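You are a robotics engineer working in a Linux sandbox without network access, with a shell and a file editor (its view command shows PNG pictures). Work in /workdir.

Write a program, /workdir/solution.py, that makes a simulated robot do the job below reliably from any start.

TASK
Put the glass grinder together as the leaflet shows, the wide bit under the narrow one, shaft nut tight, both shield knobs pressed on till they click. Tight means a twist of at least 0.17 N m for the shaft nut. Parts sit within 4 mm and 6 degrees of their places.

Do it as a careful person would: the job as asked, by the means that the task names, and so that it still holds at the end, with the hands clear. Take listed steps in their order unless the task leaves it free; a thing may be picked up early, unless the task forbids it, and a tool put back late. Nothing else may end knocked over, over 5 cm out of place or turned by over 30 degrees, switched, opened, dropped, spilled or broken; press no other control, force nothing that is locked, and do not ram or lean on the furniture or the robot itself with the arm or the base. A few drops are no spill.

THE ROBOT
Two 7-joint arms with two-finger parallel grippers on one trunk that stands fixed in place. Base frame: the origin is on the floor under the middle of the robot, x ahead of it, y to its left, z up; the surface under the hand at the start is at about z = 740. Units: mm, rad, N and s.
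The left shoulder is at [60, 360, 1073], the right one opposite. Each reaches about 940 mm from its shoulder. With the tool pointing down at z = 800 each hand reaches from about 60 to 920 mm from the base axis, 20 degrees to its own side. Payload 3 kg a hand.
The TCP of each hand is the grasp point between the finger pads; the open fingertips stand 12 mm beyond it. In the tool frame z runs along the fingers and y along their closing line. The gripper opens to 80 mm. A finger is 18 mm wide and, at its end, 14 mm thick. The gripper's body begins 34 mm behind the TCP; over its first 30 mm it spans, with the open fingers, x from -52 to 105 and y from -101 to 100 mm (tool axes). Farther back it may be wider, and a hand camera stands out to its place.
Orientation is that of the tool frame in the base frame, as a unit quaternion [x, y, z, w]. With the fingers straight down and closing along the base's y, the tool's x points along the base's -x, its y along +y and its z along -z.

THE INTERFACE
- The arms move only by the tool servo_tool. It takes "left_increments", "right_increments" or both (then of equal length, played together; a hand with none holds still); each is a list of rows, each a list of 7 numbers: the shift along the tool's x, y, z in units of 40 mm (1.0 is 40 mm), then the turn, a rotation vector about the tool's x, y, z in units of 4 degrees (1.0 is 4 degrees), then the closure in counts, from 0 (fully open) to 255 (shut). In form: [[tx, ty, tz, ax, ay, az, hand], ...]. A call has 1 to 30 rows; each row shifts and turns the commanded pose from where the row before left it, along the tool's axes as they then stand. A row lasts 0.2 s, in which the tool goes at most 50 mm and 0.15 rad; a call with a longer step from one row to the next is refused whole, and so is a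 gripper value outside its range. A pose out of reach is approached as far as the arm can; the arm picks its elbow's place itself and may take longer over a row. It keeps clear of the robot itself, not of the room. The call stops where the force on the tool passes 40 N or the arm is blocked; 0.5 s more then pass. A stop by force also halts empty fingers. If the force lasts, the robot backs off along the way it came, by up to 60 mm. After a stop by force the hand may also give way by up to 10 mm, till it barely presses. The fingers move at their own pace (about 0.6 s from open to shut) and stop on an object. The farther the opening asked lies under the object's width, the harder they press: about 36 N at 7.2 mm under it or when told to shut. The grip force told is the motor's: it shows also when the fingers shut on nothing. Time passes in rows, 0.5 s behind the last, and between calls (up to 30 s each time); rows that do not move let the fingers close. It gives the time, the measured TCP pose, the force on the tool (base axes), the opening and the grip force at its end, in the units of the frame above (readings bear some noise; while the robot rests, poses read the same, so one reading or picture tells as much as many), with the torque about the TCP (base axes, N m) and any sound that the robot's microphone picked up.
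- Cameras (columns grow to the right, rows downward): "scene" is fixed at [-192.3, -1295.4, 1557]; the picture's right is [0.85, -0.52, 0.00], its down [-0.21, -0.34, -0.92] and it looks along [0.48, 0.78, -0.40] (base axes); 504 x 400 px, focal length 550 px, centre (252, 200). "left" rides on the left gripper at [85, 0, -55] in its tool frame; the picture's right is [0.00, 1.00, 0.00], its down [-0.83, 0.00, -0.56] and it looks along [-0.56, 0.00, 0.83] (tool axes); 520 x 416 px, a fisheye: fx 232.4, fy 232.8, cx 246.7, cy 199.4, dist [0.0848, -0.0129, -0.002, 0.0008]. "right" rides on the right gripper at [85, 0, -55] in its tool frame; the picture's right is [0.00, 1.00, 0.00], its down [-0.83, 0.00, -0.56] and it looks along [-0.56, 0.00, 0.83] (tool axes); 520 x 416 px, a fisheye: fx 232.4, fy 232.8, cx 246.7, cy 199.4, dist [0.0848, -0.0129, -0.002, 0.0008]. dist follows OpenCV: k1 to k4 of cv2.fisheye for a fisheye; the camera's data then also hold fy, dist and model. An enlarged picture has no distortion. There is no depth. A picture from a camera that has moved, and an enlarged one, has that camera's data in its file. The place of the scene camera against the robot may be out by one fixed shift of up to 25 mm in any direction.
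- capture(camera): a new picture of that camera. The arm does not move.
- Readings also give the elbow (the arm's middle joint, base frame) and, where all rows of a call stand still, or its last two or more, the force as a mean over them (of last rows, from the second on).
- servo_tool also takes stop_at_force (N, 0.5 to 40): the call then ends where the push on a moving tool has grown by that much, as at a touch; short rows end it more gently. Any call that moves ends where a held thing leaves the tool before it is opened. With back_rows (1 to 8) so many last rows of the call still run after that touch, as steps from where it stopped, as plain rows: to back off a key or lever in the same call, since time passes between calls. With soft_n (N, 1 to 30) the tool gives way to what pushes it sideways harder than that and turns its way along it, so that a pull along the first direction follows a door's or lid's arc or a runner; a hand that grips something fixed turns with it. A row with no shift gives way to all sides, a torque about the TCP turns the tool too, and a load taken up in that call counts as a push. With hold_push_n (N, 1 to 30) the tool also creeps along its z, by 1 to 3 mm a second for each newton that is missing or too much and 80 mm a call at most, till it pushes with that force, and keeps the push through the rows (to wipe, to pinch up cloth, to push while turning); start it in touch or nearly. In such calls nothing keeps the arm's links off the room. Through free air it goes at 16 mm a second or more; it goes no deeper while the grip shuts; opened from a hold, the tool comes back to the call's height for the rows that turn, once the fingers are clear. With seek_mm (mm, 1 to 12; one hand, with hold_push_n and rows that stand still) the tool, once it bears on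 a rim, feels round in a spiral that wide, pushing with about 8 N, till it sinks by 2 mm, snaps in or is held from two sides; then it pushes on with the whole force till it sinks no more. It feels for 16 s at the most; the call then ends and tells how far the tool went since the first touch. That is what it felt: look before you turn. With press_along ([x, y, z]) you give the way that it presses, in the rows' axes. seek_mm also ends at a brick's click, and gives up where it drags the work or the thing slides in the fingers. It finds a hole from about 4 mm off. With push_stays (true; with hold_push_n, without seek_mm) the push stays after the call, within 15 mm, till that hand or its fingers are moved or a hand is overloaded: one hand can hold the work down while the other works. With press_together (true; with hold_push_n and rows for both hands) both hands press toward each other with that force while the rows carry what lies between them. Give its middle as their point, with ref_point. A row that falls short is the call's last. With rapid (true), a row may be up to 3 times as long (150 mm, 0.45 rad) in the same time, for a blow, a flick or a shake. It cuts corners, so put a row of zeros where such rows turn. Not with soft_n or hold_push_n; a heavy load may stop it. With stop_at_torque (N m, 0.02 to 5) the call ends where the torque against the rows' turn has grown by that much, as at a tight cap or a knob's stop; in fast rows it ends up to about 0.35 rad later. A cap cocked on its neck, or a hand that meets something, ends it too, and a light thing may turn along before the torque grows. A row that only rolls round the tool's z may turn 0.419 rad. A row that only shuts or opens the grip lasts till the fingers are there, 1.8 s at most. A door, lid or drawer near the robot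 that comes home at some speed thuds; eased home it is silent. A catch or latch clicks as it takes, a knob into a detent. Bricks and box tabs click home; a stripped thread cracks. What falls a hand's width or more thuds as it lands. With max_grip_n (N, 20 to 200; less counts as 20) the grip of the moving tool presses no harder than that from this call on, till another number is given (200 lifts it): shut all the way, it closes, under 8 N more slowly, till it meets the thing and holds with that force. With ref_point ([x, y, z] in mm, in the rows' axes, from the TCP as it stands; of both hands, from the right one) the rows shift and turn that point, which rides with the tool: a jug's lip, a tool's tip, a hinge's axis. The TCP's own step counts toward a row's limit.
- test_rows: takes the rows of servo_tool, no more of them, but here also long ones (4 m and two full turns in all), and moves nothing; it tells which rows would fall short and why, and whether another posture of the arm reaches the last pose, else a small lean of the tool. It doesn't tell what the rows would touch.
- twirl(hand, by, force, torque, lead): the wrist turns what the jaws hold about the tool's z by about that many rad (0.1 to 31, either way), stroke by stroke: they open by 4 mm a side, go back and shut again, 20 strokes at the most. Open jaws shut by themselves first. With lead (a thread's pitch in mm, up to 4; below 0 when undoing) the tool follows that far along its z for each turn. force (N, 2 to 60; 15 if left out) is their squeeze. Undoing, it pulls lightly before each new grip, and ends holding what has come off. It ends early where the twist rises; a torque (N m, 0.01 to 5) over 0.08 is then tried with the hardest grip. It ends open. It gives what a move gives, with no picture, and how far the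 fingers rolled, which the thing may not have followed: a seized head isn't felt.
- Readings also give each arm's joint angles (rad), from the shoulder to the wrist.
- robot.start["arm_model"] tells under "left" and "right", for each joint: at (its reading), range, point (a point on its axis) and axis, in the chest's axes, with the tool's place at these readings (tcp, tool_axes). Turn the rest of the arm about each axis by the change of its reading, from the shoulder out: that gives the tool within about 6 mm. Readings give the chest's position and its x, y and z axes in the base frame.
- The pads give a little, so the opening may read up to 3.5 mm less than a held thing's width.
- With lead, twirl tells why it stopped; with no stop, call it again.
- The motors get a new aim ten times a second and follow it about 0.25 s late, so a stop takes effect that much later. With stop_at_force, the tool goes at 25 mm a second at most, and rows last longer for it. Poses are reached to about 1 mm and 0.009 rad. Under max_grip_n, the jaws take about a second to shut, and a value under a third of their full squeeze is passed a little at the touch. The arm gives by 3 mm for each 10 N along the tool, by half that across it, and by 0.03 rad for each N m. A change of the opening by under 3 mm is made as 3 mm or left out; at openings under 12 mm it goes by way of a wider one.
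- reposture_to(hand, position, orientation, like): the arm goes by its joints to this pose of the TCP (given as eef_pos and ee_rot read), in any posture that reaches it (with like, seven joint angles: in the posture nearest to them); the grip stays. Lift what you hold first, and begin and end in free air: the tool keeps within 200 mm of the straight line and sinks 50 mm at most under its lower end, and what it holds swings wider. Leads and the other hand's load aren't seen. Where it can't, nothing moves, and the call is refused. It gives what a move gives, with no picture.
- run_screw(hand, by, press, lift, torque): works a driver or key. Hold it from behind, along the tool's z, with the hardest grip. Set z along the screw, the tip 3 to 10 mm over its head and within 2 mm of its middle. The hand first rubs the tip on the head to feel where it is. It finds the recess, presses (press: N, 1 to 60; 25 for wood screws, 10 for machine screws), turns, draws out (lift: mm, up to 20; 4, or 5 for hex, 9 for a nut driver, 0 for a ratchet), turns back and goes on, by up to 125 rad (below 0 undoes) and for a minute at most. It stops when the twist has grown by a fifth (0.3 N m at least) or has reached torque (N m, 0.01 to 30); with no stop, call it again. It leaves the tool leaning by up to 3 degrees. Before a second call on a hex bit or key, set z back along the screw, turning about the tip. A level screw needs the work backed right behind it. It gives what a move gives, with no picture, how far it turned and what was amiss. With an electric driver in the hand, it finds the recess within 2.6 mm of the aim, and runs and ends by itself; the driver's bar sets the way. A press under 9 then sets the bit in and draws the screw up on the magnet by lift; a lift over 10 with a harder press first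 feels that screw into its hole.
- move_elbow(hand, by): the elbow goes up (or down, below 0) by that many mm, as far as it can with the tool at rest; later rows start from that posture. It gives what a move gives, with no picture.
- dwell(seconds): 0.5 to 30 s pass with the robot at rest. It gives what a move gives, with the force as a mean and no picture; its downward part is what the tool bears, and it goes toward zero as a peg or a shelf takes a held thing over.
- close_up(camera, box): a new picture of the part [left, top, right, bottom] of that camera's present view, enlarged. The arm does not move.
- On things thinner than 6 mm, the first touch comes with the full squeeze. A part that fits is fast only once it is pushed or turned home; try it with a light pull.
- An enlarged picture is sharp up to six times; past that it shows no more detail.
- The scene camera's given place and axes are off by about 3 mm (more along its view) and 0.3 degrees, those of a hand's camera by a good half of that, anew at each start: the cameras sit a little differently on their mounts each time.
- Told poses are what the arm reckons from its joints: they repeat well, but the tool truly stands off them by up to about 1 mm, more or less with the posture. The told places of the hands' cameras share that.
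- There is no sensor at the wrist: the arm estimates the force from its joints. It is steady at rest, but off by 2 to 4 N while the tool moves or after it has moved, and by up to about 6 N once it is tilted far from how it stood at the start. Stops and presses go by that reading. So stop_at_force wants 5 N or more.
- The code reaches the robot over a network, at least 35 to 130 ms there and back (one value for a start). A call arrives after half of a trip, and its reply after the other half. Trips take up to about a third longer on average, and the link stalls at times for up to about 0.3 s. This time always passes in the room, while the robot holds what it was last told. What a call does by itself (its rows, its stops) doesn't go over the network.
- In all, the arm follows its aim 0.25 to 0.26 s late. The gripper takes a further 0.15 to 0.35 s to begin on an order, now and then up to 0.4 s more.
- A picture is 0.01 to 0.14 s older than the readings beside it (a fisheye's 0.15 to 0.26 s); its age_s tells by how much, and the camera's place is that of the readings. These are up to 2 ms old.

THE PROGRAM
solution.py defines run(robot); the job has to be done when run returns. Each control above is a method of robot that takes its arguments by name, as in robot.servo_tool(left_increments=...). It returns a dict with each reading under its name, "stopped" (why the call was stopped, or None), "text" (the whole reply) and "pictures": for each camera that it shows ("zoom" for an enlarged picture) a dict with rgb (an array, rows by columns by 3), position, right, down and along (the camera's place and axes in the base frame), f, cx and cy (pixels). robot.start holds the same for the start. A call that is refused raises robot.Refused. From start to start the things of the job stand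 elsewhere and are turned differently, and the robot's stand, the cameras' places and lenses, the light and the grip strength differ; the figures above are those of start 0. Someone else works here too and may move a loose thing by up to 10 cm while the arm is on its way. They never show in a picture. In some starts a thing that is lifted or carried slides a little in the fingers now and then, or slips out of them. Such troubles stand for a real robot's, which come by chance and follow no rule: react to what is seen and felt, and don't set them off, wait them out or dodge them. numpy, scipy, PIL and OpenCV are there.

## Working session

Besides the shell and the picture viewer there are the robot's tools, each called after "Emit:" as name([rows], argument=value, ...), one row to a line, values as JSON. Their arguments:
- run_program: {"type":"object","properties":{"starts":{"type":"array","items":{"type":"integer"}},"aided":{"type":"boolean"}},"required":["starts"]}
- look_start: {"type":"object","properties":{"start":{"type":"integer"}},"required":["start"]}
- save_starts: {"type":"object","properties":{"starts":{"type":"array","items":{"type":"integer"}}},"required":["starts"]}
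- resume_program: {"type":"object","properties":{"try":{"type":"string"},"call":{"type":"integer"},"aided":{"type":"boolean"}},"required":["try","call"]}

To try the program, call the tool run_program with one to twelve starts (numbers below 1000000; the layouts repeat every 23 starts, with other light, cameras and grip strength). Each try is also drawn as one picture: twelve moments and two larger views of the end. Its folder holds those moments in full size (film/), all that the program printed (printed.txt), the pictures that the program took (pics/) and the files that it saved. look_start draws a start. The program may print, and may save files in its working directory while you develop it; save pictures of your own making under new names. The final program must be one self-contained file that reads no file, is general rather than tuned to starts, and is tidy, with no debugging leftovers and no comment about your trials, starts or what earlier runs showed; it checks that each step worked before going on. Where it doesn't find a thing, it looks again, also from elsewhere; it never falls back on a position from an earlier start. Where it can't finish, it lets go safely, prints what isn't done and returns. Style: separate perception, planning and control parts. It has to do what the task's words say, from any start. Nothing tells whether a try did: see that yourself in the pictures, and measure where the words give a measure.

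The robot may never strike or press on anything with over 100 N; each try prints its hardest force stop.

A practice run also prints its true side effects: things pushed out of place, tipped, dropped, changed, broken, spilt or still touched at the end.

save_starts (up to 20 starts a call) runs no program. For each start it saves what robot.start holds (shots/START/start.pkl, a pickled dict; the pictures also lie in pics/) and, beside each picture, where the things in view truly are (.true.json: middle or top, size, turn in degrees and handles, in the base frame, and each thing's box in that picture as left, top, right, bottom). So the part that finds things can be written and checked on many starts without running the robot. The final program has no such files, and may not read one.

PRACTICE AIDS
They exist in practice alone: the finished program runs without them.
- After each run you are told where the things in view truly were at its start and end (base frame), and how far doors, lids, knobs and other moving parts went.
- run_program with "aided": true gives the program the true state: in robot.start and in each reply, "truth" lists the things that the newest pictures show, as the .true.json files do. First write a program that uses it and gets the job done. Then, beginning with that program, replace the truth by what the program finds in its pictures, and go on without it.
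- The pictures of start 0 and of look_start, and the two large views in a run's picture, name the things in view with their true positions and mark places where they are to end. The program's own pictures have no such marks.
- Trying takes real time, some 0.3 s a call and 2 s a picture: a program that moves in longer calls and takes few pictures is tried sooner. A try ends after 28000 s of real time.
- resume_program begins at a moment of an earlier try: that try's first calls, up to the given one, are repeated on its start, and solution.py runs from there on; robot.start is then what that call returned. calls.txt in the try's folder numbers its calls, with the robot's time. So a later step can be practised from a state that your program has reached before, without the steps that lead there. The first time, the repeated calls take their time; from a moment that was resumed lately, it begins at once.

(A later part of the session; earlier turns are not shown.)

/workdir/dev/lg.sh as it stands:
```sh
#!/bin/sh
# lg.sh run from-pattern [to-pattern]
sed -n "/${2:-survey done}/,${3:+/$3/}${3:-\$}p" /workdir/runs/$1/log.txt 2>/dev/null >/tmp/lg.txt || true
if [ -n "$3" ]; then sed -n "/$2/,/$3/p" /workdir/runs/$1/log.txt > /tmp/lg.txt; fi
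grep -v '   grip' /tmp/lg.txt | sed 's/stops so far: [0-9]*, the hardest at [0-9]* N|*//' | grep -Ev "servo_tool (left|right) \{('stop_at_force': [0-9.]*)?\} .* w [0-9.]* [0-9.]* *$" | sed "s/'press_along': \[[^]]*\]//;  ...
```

```bash
cd /workdir; cat src/parts.py
```

```text
from geom import *

# ======================================================================
# THE KIT: each part's frame lies under its middle, upright as assembled
# ======================================================================

TABLE = 740.0
DECK = 70.0


def housing_shape():
    """Origin under the shaft; the long slot is at the back, toward +y."""
    shape = Shape(2.5).box((-120, 120), (-90, 100), (5, DECK), 4.6).box((-110, 110), (-80, 90), (0, 5), weight=0)
    shape.turned([(0, DECK), (6.4, DECK), (6.4, 85), (4, 85), (4, 149.2), (3.2, 150), (0, 150)])
    for a in SIDES:
        shape.turned([(0, DECK), (10.5, DECK), (10.5, 92), (7.7, 92), (6.4, 90.9), (6.4, DECK)], (107 * a, 0))
        shape.box((-83.8, 83.8), (90 + 1.8 * a, 90 + 5.45 * a), (DECK, 84.2), 1.5)
        for b in SIDES:
            shape.box((105 * a + 1.8 * b, 105 * a + 5.45 * b), (18.2, 81.8), (DECK, 84.2), 1.5)
            shape.box((91 * a, 96 * a), (55 * b, 75 * b), (DECK, 77), 1.8)
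            shape.box((68 * a, 88 * a), (76 * b, 81 * b), (DECK, 77), 1.8)
    return shape


def tray_shape():
    """What stands inside it is white on white, so those edges count for little."""
    shape = Shape(2.0).box((-90, 90), (-75, 75), (0, 3.7), 0.3, weight=0.3)
    shape.turned([(0, 4), (11, 4), (11, 14), (7.2, 14), (7.2, 4)], weight=0.6, foot=0.2)
    for a in SIDES:
        shape.box((87 * a, 90.1 * a), (-75, 75), (4, 24), 0.6, foot=0)
        shape.box((-87, 87), (72 * a, 75.1 * a), (4, 24), 0.6, foot=0)
        for b in SIDES:
            shape.turned([(0, 4), (5.5, 4), (5.5, 24), (3, 24), (3, 29), (2.2, 29.8), (0, 29.8)], (68 * a, 52 * b), 0.25)
            shape.box((-15.4, 15.4), (22.8 * a + 8.8 * b, 22.8 * a + 11.4 * b), (4, 10), 1, 0.2)
            shape.box((12.9 * b, 15.4 * b), (22.8 * a - 8.8, 22.8 * a + 8.8), (4, 10), 1, 0.2)
    return shape


def grid_shape():
    """The rib runs along its +x edge, the notch is in its -x edge."""
    shape = Shape(2.0).box((-28.5, 40.5), (-75, 75), (0, 5), weight=0).box((40.5, 44.5), (-75, 75), (0, 17), 1)
    for z, normal, weight in ((0, -Z, 0.5), (5, Z, 1.0)):
        shape.line((-28.5, -35, z), (-28.5, 35, z), normal, -X, weight=weight)
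        for a in SIDES:
            shape.line((-44.5, 75 * a, z), (40.5, 75 * a, z), normal, a * Y, weight=weight)
            shape.line((-44.5, 35 * a, z), (-28.5, 35 * a, z), normal, -a * Y, weight=weight)
            shape.line((-44.5, 35 * a, 0.8 * z), (-44.5, 75 * a, 0.8 * z), normal, -X, weight=weight)
    for a in SIDES:
        shape.box((-44.5, -28.5), (35 * a, 75 * a), (0, 5), weight=0)
        shape.circle(3.5, 4, at=(23, 52 * a), weight=2).circle(3.25, 4, at=(-5, 52 * a), weight=2)
    return shape


def shield_shape():
    shape = Shape(2.5).box((-120, 120), (-40, 40), (0, 3.7)).box((-30, 30), (-6, 6), (3.7, 20), 2)
    for a in SIDES:
        shape.circle(4, 3.7, at=(107 * a, 0))
    return shape


def ring_shape(radius, height, edge, bore, lead_in, bands=()):
    shape = Shape(1.2).turned([(bore, 0), (radius - edge, 0), (radius, edge), (radius, height - edge),
                               (radius - edge, height), (bore, height)], foot=1)
    for z, up in ((0, -1), (height, 1)):
        shape.circle(bore + lead_in, z, (0, up), (-1, 0), weight=0.7).circle(bore, z - up * lead_in, (0, up), (-1, 0))
    for z in bands:
        shape.circle(radius, z, (1, 0.01), (1, -0.01), weight=0.5)
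    return shape


def knob_shape():
    shape = Shape(1.2).turned([(0, 0), (10, 0), (10, 12.6), (8, 14.6), (0, 14.6)], foot=1)
    return shape.circle(3.2, 0, (0, -1), (-1, 0), weight=2)


def block_shape(x, y, z, rounding):
    return Shape(1.5).box((-x / 2, x / 2), (-y / 2, y / 2), (0, z), rounding, foot=1)


def fence_shape():
    shape = Shape(1.5).box((-55, 55), (-6, 6), (7, 24), 1, foot=1)
    for a in SIDES:
        shape.turned([(0, 0), (2.75, 0), (2.75, 7), (0, 7)], (40 * a, 0))
    return shape


def post_shape():
    return Shape(1.5).turned([(0, 0), (6, 0), (6, 112), (9, 112), (9, 116), (3, 116), (3, 127.2), (2.2, 128), (0, 128)])


def board_shape():
    """Origin between the two cups for the posts."""
    shape = Shape(3.0).box((-150, 29.7), (-52.3, 177.3), (0, 14), 1.7)
    for a in SIDES:
        shape.turned([(0, 14), (11, 14), (11, 32), (7.4, 32), (7.4, 14)], (0, 27.5 * a))
        shape.box((-20, 20), (108.8 + 24.8 * a, 108.8 + 32.7 * a), (14, 25), 1)
    return shape


def rack_shape():
    shape = Shape(2.5).box((-50, 50), (-66.8, 66.8), (0, 12), 1.5)
    for slot, a in itertools.product((-45, 0, 45), SIDES):
        shape.box((-42, 42), (slot + 2.1 * a, slot + 8 * a), (12, 28), 0.5)
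    return shape


@functools.lru_cache(None)
def hand_shape(opening):
    """The gripper in the tool's frame, with its camera and the wrist behind it."""
    shape = Shape(3.0)
    for a in SIDES:
        for half, inner, outer, zs in ((9, 0, 14, (-6, 12)), (10, 4, 21, (-16, -6)), (10.5, 9, 26.5, (-34, -16))):
            shape.box((-half, half), (a * (opening / 2 + inner), a * (opening / 2 + outer)), zs, weight=0)
    for xs, half, zs in (((-21, 21), 101, (-52, -34)), ((-26, 26), 104, (-75, -52)), ((-33, 33), 104, (-115, -75)),
                         ((-52, -24), 18, (-82, -45)), ((71, 106), 14, (-82, -48)), ((26, 80), 6, (-98, -64)),
                         ((-47, 47), 90, (-160, -112))):
        shape.box(xs, (-half, half), zs, weight=0)
    return shape.turned([(0, -260), (50, -260), (50, -160), (0, -160)], weight=0)


def pads_shapes(opening):
    """The black pads as plain blocks, and those of their edges that the hand's camera sees sharply."""
    blocks, edges = Shape(1.0), Shape(1.0)
    for a in SIDES:
        blocks.box((-8.8, 8.8), (a * (opening / 2 + 0.7), a * (opening / 2 + 9.5)), (-5.6, 9.25), foot=1)
        for ends in (((8.8, 9.5, -4.5), (8.8, 9.5, 7.3)), ((8.8, 2, 9.25), (8.8, 8.3, 9.25)), ((-8.8, 1.5, -5.6), (-8.8, 6, -5.6))):
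            edges.line(*(ends + Y * opening / 2) * (1, a, 1), X, -Z)
    edges.skin = blocks.skin
    return blocks, edges


@dataclass(eq=False)
class Pinch:
    """Two faces by which a part can be held.

    Its frame closes along y; half is its extent along x and z; the part is wider by bulge on the fingers' way there.
    """
    pose: np.ndarray
    width: float
    half: tuple
    cost: float = 0.0
    bulge: float = 0.0

    def about(self, rotation):
        """A turn in its frame, as a turn in the part's."""
        return self.pose @ rotation @ inverse(self.pose)


@dataclass(eq=False)
class Kind:
    """What is known about one sort of thing.

    Twins are turns that leave it the same, lies the ways it can rest; bears tells that things can lie on it, coloured
    how much of its rim shows its colour, squeeze by how many mm at most the fingers may close on it, and wobble by
    how many degrees it may lean about its x where it stands.
    """
    name: str
    shape: Shape
    colour: str
    twins: list = field(default_factory=lambda: [np.eye(4)])
    lies: list = field(default_factory=lambda: [np.eye(4)])
    pinches: list = field(default_factory=list)
    is_round: bool = False
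    bears: bool = False
    coloured: float = 0.6
    squeeze: float = math.inf
    wobble: float = 0.4

    @property
    def is_soft(self):
        return math.isfinite(self.squeeze)

    @property
    def can_be_set_down(self):
        return self.shape.radius < 30

    def about_centre(self, rotation):
        return shift(*self.shape.centre) @ rotation @ shift(*-self.shape.centre)

    def symmetries(self):
        spins = [turn(Z, angle) for angle in range(0, 360, 15 if self.is_round else 360)]
        return np.array([self.about_centre(spin @ twin) for twin in self.twins for spin in spins])

    def gap(self, a, b):
        """Distance and angle between two poses, as far as they can be told apart."""
        distance = length(carry(a, self.shape.centre) - carry(b, self.shape.centre))
        if self.is_round:
            return distance, min(angle_between((a @ twin)[:3, 2], b[:3, 2]) for twin in self.twins)
        return distance, min(gap(a @ twin, b)[1] for twin in self.twins)

    def resting(self, rotation, x, y, z):
        """Its pose with the given turn, its middle over (x, y) and its lowest point at z."""
        middle = carry(rotation, self.shape.centre)
        return moved(rotation, (x - middle[0], y - middle[1], z - carry(rotation, self.shape.corners)[:, 2].min()))


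ROUND_ABOUT, OVER, ON_BACK, ON_END = turn(Z, 180), turn(X, 180), turn(X, 90), turn(Y, 90)
BOX_TWINS = [SAME, ROUND_ABOUT, OVER, turn(Y, 180)]
ACROSS = turn(Z, 90)


def round_kind(name, shape, colour, twins, lies, **rest):
    width, _, height = shape.bounds[1] - shape.bounds[0]
    middle = shift(0, 0, height / 2)
    pinches = [Pinch(middle, round(width + 0.2), (0, height / 2 - 0.5)),
               Pinch(middle @ ON_BACK, height, (0.4 * width, 0.4 * width), 1.0)]
    return Kind(name, shape, colour, twins, lies, pinches, True, **rest)


def block_kind(name, colour, x, y, z, rounding, lies=(SAME, ON_BACK, ON_END), **rest):
    middle = shift(0, 0, z / 2)
    pinches = [Pinch(middle, y, (x / 2, z / 2)), Pinch(middle @ ACROSS, x, (y / 2, z / 2)),
               Pinch(middle @ ON_BACK, z, (x / 2, y / 2))]
    return Kind(name, block_shape(x, y, z, rounding), colour, BOX_TWINS, lies,
                [pinch for pinch in pinches if pinch.width < 70], **rest)


LEAFLET = Kind("leaflet", Shape(6).box((0, 4), (-210, 210), (5, 302), foot=1), "white", lies=[turn(Y, 30)])
HOUSING = Kind("housing", housing_shape(), "teal", bears=True, pinches=[
    Pinch(shift(0, 0, 122) @ turn(Z, yaw), 8, (0, 26)) for yaw in range(0, 180, 30)])
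BOARD = Kind("board", board_shape(), "wood", bears=True)
RACK = Kind("rack", rack_shape(), "wood", [SAME, ROUND_ABOUT], bears=True)
TRAY = Kind("water tray", tray_shape(), "white", [SAME, ROUND_ABOUT], bears=True, coloured=0.4, pinches=[
    Pinch(shift(0, 73.5, 14), 3, (60, 10)), Pinch(shift(88.5, 0, 14) @ ACROSS, 3, (45, 10))])
GRID = Kind("work grid", grid_shape(), "grey", bears=True, pinches=[Pinch(shift(42.5, 0, 11) @ ACROSS, 4, (75, 6))])
SHIELD = Kind("eye shield", shield_shape(), "grey", [SAME, ROUND_ABOUT], bears=True, pinches=[
    Pinch(shift(0, 0, 12), 12, (30, 8)), Pinch(shift(0, 0, 12) @ ACROSS, 60, (6, 8), 1.5)])
SEAL = round_kind("shaft seal", ring_shape(12, 8, 0.9, 4.15, 0.1), "red", [SAME, OVER], [SAME, ON_BACK], squeeze=2.0)
WIDE_BIT = round_kind("wide bit", ring_shape(12.55, 25, 0.5, 4.2, 1, (4, 21)), "brass", [SAME, OVER], [SAME, ON_BACK])
NARROW_BIT = round_kind("narrow bit", ring_shape(8.5, 20, 0.5, 4.2, 1, (7, 13)), "brass", [SAME, OVER], [SAME, ON_BACK])
NUT = round_kind("shaft nut", ring_shape(12.4, 12, 0.2, 4.2, 0.1), "black", [SAME, OVER], [SAME, ON_BACK])
KNOB = round_kind("shield knob", knob_shape(), "black", [SAME], [SAME, ON_BACK, OVER])
POST = Kind("shield post", post_shape(), "grey", lies=[SAME, turn(X, 88.5)], is_round=True, coloured=0.0,
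            pinches=[Pinch(shift(0, 0, 60), 12, (0, 50), bulge=6)])
FILLER = block_kind("filler block", "blue", 24, 16, 25, 1)
SPONGE = block_kind("wick sponge", "yellow", 24, 16, 42, 1.5, squeeze=3.5)
WIDE_GUARD = block_kind("wide guard", "yellow", 160, 3, 85, 0.5, (turn(X, 2.5), ON_BACK), wobble=4.0)
NARROW_GUARD = block_kind("narrow guard", "yellow", 56, 3, 85, 0.5, (turn(X, 2.5), ON_BACK), wobble=4.0)
FENCE = Kind("fence", fence_shape(), "orange", [SAME, ROUND_ABOUT], [SAME, ON_BACK, OVER], [
    Pinch(shift(0, 0, 15.5), 12, (55, 8.5)), Pinch(shift(0, 0, 15.5) @ ON_BACK, 17, (36, 6))])

# The holders, and what stands in them when the kit is laid out.
LOADS = {BOARD: [(POST, (0, 27.5, 14)), (POST, (0, -27.5, 14))],
         RACK: [(WIDE_GUARD, (0, -45, 12)), (NARROW_GUARD, (0, 0, 12)), (NARROW_GUARD, (0, 45, 12))]}


def loaded(holder, colour):
    shape = Shape(holder.shape.spacing).joined(holder.shape, np.zeros(3))
    for kind, offset in LOADS[holder]:
        shape.joined(kind.shape, np.array(offset))
    return Kind(holder.name, shape, colour, coloured=0.3)


@dataclass(eq=False)
class Step:
    """A part's seat in the housing's frame.

    It begins to engage entry mm above the seat. Its mates are the earlier steps whose parts take it, each with the
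    place where they meet. The first grasp takes it no farther than short mm above the seat, with up to push N.
    """
    name: str
    kind: Kind
    seat: np.ndarray
    entry: float
    mates: list = field(default_factory=list)
    short: float = 0.0
    push: float = 12.0
    screwed: bool = False
    clicks: bool = False


def leaflet_steps():
    """The leaflet's steps, in its order."""
    tray = Step("water tray", TRAY, shift(0, 0, DECK), 15)
    grids = [Step("work grid", GRID, turn(Z, 90 - 90 * a) @ shift(45, 0, 94), 6, [(tray, (68 * a, 52 * b)) for b in SIDES])
             for a in SIDES]
    posts = [Step("shield post", POST, shift(107 * a, 0, DECK), 22) for a in SIDES]
    pins = [(post, (107 * a, 0)) for a, post in zip(SIDES, posts)]
    return [
        tray,
        Step("shaft seal", SEAL, shift(0, 0, 85), 65, short=25, push=28),
        Step("filler block", FILLER, shift(0, -23, 74), 6, [(tray, (12 * a, -23)) for a in SIDES]),
        Step("wick sponge", SPONGE, shift(0, 23, 74), 6, [(tray, (12 * a, 23)) for a in SIDES]),
        Step("wide bit", WIDE_BIT, shift(0, 0, 93), 57),
        Step("narrow bit", NARROW_BIT, shift(0, 0, 118), 32),
        Step("shaft nut", NUT, shift(0, 0, 138), 12, screwed=True),
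        *grids,
        Step("fence", FENCE, shift(0, -52, 92), 7, [(grid, (40 * a, -52)) for a, grid in zip(SIDES, grids)]),
        Step("wide guard", WIDE_GUARD, shift(0, 90, DECK), 14),
        *[Step("narrow guard", NARROW_GUARD, shift(105 * a, 50, DECK) @ ACROSS, 14) for a in SIDES],
        *posts,
        Step("eye shield", SHIELD, shift(0, 0, 186), 12, pins),
        *[Step("shield knob", KNOB, shift(*place, 190), 8, [(post, place)], push=28, clicks=True) for post, place in pins]]


@dataclass(eq=False)
class Thing:
    """One piece of the kit, and where it is thought to be."""
    kind: Kind
    pose: np.ndarray

    @property
    def centre(self):
        return carry(self.pose, self.kind.shape.centre)

    @property
    def body(self):
        return self.kind.shape, self.pose
```

```bash
cd /workdir/dev; grep -n "c29[3-9]" ../runs/038_start0/log.txt | cut -c1-260; W=250 ./lg.sh 038_start10 "===== shield post" | head -64
```

```text
62:[73 c293 t488]    near shaft seal [665.1 184.5 845.9] yaw -0.9 tilt 0.2 err [ 0.1 -0.5  0.9] tr(yaw -23.0 tilt 3) d [-0.  -0.1  0.2 -0.   0.  -0. ] s 0.77 [72]
63:[73 c298 t500]    grip 22.3 0.3
64:[73 c299 t501] MISHAP the shaft seal is not in the fingers
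[156 c807 t1342] ===== shield post state13_807.pkl cpu 62 real 1390
[156 c807 t1342] route shield post [686. -205. 817.] ('1.4', 'left', '[685. -204. 851.] yaw -45 lean 30', 'direct [783. 104. 905.] yaw -40 lean 29') 0.6s
[156 c807 t1342] route shield post [686. -261. 817.] ('1.6', 'right', '[685. -261. 851.] yaw 30 lean 30', 'direct [783. 103. 905.] yaw 35 lean 29') 2.4s
[157 c813 t1360] near shield post [686.1 -205. 817.3] yaw 0.1 tilt 0.1 err [0.1 -0. -0.7] d [-0.1 0.4 -0. 0.1 -0.1 -0. ] s 0.76 [156]
[158 c827 t1375] held shield post d(tool) [-1. 0.1 0.3 0. -0.7 -0. ] err [0.2 -0.4 -1. ] s 0.77 [157]
[158 c827 t1375] route shield post [687. -205. 864.] ('0.5', 'left', '[685. -204. 897.] yaw -45 lean 30', 'direct [783. 105. 905.] yaw -40 lean 28')
[160 c833 t1384] assembly d [2.1 0.2 0.6 -0. 0. -1. ] err [-0.6 0.5 0.6] s 0.23 [158, 159]
[161 c834 t1384] held shield post d(tool) [-0.4 0.1 0.2 -0.1 0.1 0. ] err [0.5 -0.1 -0.7] s 0.80 [160]
[162 c838 t1389] held shield post d(tool) [-0.1 0. 0. -0. 0.4 -0. ] err [0.9 -0.3 -0.3] s 0.72 [161]
[162 c838 t1389] assembly d [0.1 0.1 0.2 0.2 0. -0. ] err [-0.5 0.6 0.8] s 0.15 [158, 159, 161]
[162 c847 t1399] lowered, left -1.3
[163 c851 t1404] SEATED [0.2 -1.3 0.2] s 0.73 TRUE off [-0. -1. 0.] tilt 0 [162]
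[163 c851 t1404] ===== shield post state14_851.pkl cpu 65 real 1439
[163 c851 t1404] route shield post [686. -261. 817.] ('0.8', 'right', '[686. -260. 851.] yaw 15 lean 0', 'direct [569. 87. 909.] yaw 49 lean 0') 0.6s
[164 c857 t1416] near shield post [686.5 -260.4 817. ] yaw -0.2 tilt 0.0 err [-0.5 -0.4 -1. ] d [0.2 0.2 -0.2 0.3 0.1 -0. ] s 0.73 [163]
[165 c871 t1431] held shield post d(tool) [-0.8 -0.2 -0.2 0.3 -0.3 0. ] err [0.5 0.1 -0.6] s 0.75 [164]
[165 c871 t1431] route shield post [688. -260. 864.] ('0.0', 'right', '[687. -260. 898.] yaw 15 lean 0', 'direct [569. 86. 909.] yaw 64 lean 0')
[166 c875 t1439] assembly d [0.8 -0.2 0. 0.7 -0.2 0.5] err [0.2 0.7 0. ] s 0.43 [165]
[167 c876 t1439] held shield post d(tool) [0.1 0.2 -0. -0.3 0. -0. ] err [0.1 0.9 -0.8] s 0.80 [166]
[168 c880 t1443] held shield post d(tool) [-0. -0. 0. 0. 0. -0.] err [0.3 1.2 -0.9] s 0.83 [167]
[168 c880 t1443] assembly d [0. -0.2 -0. -0.2 -0.1 -0. ] err [0.3 0.5 -0. ] s 0.37 [165, 167]
[168 c889 t1454] lowered, left 0.1
[169 c893 t1458] SEATED [0.3 -0.4 0.6] s 0.72 TRUE off [0. -0. 0.] tilt 0 [168]
[169 c893 t1458] ===== eye shield state15_893.pkl cpu 67 real 1483
[169 c893 t1458] route eye shield [556. 556. 750.] ('0.3', 'left', '[556. 556. 758.] yaw -52 lean 0', 'direct [676. 93. 945.] yaw 5 lean 1') 0.7s
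[170 c898 t1468] near eye shield [555.9 556.7 750.4] yaw 128.3 tilt 0.1 err [-0.1 0.7 0.4] d [-0.1 0.7 0.5 -0. 0. 0.1] s 0.97 [169]
[172 c913 t1484] held eye shield d(tool) [0.3 0. -0.2 -0.1 0.4 0.1] err [-0.7 0.6 0.1] s 0.94 [170, 171]
[172 c913 t1484] route eye shield [555. 557. 797.] ('0.1', 'left', '[556. 556. 805.] yaw -52 lean 1', 'direct [676. 93. 944.] yaw -175 lean 1')
[173 c917 t1493] assembly d [0.5 -5.1 -1.9 0.4 -0.3 -0.2] err [1.2 -3.9 -1.9] s 0.00 [172]
[175 c919 t1493] held eye shield d(tool) [-0.3 0.1 -0. -0. 0. -0. ] err [-0.1 -0.7 -0.1] s 0.92 [173, 174] 0.2s
[177 c924 t1497] held eye shield d(tool) [0. 0. -0. -0. -0. -0.] err [0.3 -0.1 -0. ] s 0.92 [175, 176] 0.2s
[177 c924 t1497] assembly d [0.2 -0. 0.4 0. 0.2 -0.1] err [1.4 -3.9 -1.4] s 0.00 [172, 175, 176] 0.4s
[177 c924 t1497] refit shield post [784.4 97.8 872.9] yaw -175.6 tilt 0.4 err [1.4 -3.2 -1.1] d [0. 0. 0. 0. 0. 0.] s 0.00 [172, 175, 176]
[177 c924 t1497] refit shield post [571.2 81.6 872.2] yaw -175.6 tilt 0.4 err [1.2 -3.4 -1.8] d [0. 0. 0. 0. 0. 0.] s 0.00 [172, 175, 176]
[177 c932 t1506] left f7.0 [677.4, 88.6, 956.6] F [2.5, 1.5, 1.7] w 11.5 33.8 stop 2: force
[177 c932 t1506] lowered, left 13.8
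[177 c933 t1523] left {push: 12.0, , 'seek_mm': 3} [677.5, 86.4, 956.7] F [0.5, 1.2, 7.1] w 11.5 34.1 went: [-0.4, -2.5, 0.0]
[177 c933 t1523] MISHAP the eye shield does not go into its seat
[177 c934 t1525] route eye shield [678. 87. 983.] ('0.0', 'left', '[678. 87. 992.] yaw -176 lean 1', 'direct [677. 89. 943.] yaw -176 lean 1')
[178 c937 t1528] assembly d [0.1 -0.8 -1.7 0.2 -0.2 -0. ] err [1.7 -4.2 -1.7] s 0.00 [177]
[180 c939 t1528] held eye shield d(tool) [0.2 -0. -0.4 0.2 -0.4 -0. ] err [-0.5 0.1 1.3] s 0.91 [178, 179] 0.2s
[182 c944 t1532] held eye shield d(tool) [0. 0. 0. -0. -0. -0.] err [-0.2 0.4 1.3] s 0.91 [180, 181] 0.2s
[182 c944 t1532] assembly d [1.1 0.5 2.3 -0.2 0.3 -0.3] err [2.8 -3.7 0.7] s 0.00 [177, 180, 181] 0.4s
[182 c944 t1532] refit shield post [785.6 97.6 874.1] yaw -176.0 tilt 0.1 err [2.6 -4.4 0.1] d [0. 0. 0. 0. 0. 0.] s 0.00 [177, 180, 181]
[182 c944 t1532] refit shield post [573.5 82.9 874.7] yaw -176.0 tilt 0.1 err [3.5 -3.1 0.7] d [0. 0. 0. 0. 0. 0.] s 0.00 [177, 180, 181]
[182 c952 t1541] left f7.0 [679.4, 90.4, 956.9] F [1.8, -0.2, 1.3] w 11.5 34.6 stop 6: force
[182 c952 t1541] lowered, left 13.0
[182 c953 t1558] left {push: 12.0, , 'seek_mm': 3} [679.6, 87.7, 956.7] F [1.7, 1.6, 6.9] w 11.5 34.2 went: [0.0, -2.4, 0.1]
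[182 c953 t1558] MISHAP the eye shield does not go into its seat
[182 c954 t1561] route eye shield [679. 88. 984.] ('0.0', 'left', '[679. 88. 992.] yaw -176 lean 0', 'direct [679. 91. 944.] yaw -176 lean 0')
[183 c957 t1563] assembly d [-1.9 -2. 0.1 -0.1 0.1 0.1] err [0.8 -5.7 0.1] s 0.00 [182]
[185 c959 t1563] held eye shield d(tool) [2.9 -0.1 -2.1 -0.2 0. 0.1] err [2.6 -0.2 3. ] s 0.85 [183, 184]
[187 c964 t1568] held eye shield d(tool) [0.2 0.1 -0.2 0.1 0.1 -0.2] err [3.4 -0. 3.2] s 0.90 [185, 186] 0.2s
[187 c964 t1568] assembly d [0.6 0.6 -1. -0. -0.1 0.1] err [1.4 -5.1 -0.9] s 0.00 [182, 185, 186] 0.4s
[187 c964 t1568] refit shield post [780.2 96.2 870.8] yaw -176.0 tilt 0.4 err [-2.8 -5.8 -3.2] d [0. 0. 0. 0. 0. 0.] s 0.00 [182, 185, 186]
[187 c964 t1568] refit shield post [575.2 81.8 871.8] yaw -176.0 tilt 0.4 err [5.2 -4.2 -2.2] d [0. 0. 0. 0. 0. 0.] s 0.00 [182, 185, 186]
[187 c972 t1578] left f7.0 [674.6, 90.1, 956.5] F [2.1, 1.2, 2.2] w 11.5 33.6 stop 6: force
[187 c972 t1578] lowered, left 20.0
[187 c973 t1595] left {push: 12.0, , 'seek_mm': 3} [676.8, 90.1, 956.5] F [-0.3, 1.4, 7.1] w 11.5 33.9 went: [2.0, 0.4, 0.1]
[187 c973 t1595] MISHAP the eye shield does not go into its seat
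[187 c974 t1597] route eye shield [680. 91. 986.] ('0.1', 'left', '[676. 91. 992.] yaw -176 lean 0', 'direct [672. 91. 937.] yaw -176 lean 0')
[188 c977 t1600] assembly d [-0.8 0.9 -4.5 0. 0. 0. ] err [1.1 -4.8 -4.5] s 0.00 [187]
[190 c979 t1600] held eye shield d(tool) [8.2 0.1 -9.2 -0.3 2.9 -0.1] err [11.1 0.3 13.2] s 0.61 [188, 189] 0.2s
[190 c981 t1604] left f7.0 [663.7, 91.8, 956.7] F [0.0, 1.5, 2.2] w 11.5 33.7 stop 8: force
```

View /workdir/runs/038_start10/film.png

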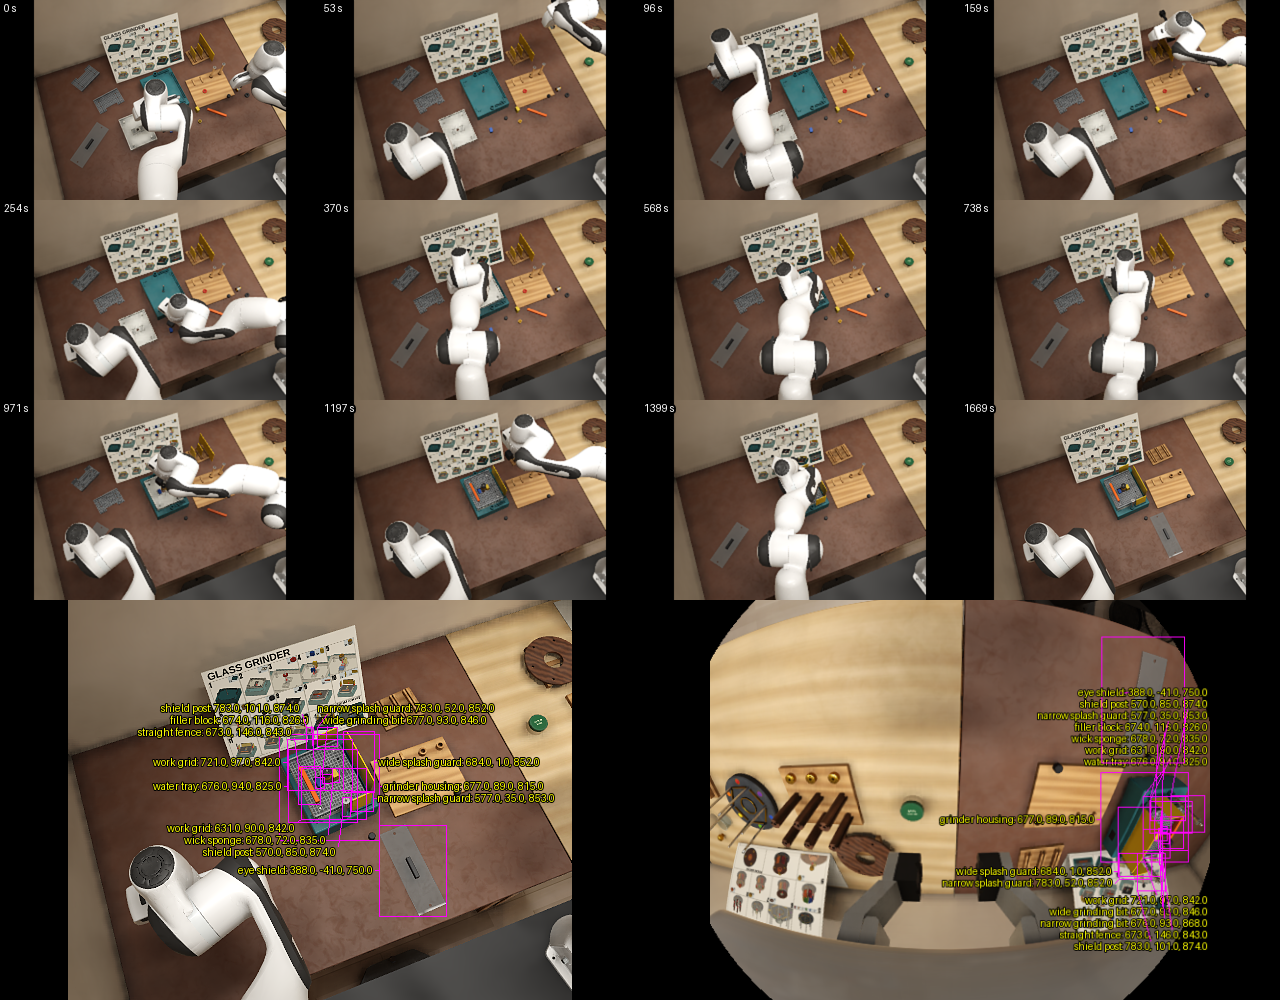

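```bash
cd /workdir/dev; cat d2.py; python3 d2.py 038_start10 3 520 158 165 172 173 175 176
```

```text
from data import *
from scout import *
import parts
KN={k.name:k for k in vars(parts).values() if isinstance(k,Kind)}
_c={}
def cam(run,h):
    if (run,h) not in _c:
        st=pickle.load(open('/workdir/shots/0/start.pkl','rb'));_c[run,h]=Camera(st['pictures'][h])
    return _c[run,h]
def load(run,n,shared=True):
    d=pickle.load(open(f'/workdir/runs/{run}/v{n:03d}.pkl','rb'));p=dict(d['pic']);p['rgb']=cv2.imdecode(p['rgb'],1)
    c=cam(run,d['hand']);c.mount=d['mount'].copy();c.gain=d['gain']
    v=View(p,d['pos'],d['opening'],c);v.n=n;v.d=d;v.side=d['hand']
    v.things=[Thing(KN[k],T) for k,T in d['things']];v.truth=d['truth']
    v.held=[(KN[k],T) for h,k,T in d['hold'] if h==d['hand']]
    return v
def scene_of(v):
    sc=Scene();sc.things=list(v.things);return sc
def show(run,ns,cols=3,size=520,marks=True):
    ims=[]
    for n in ns:
        v=load(run,n)
        held=[k for k,T in v.held]
        b=[t.body for t in v.things]+[(k.shape,v.tool@T) for k,T in v.held]
        im=overlay(v,[],1)
        if marks:
            im=cv2.resize((255*(v.rgb[:,:,::-1]/255.)**.75).astype(np.uint8),None,fx=1,fy=1)
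            for i,(shape,pose) in enumerate(b):
                if carry(inverse(v.pose),carry(pose,shape.centre))[2]<20: continue
                P,o,w,c,sh=v.outline(shape,pose,[v.hand]+b[:i]+b[i+1:],500)
                for (a,bb) in (v.project(P)+0.5): cv2.circle(im,(int(a),int(bb)),0,(0,255,0),-1)
            im=np.ascontiguousarray(im[::-1,::-1])
        cv2.putText(im,str(n),(4,18),0,0.6,(255,255,255),2);ims.append(im)
    montage(ims,cols,size)
if __name__=='__main__':
    show(sys.argv[1],[int(a) for a in sys.argv[4:]],int(sys.argv[2]),abs(int(sys.argv[3])),int(sys.argv[3])>0)
```

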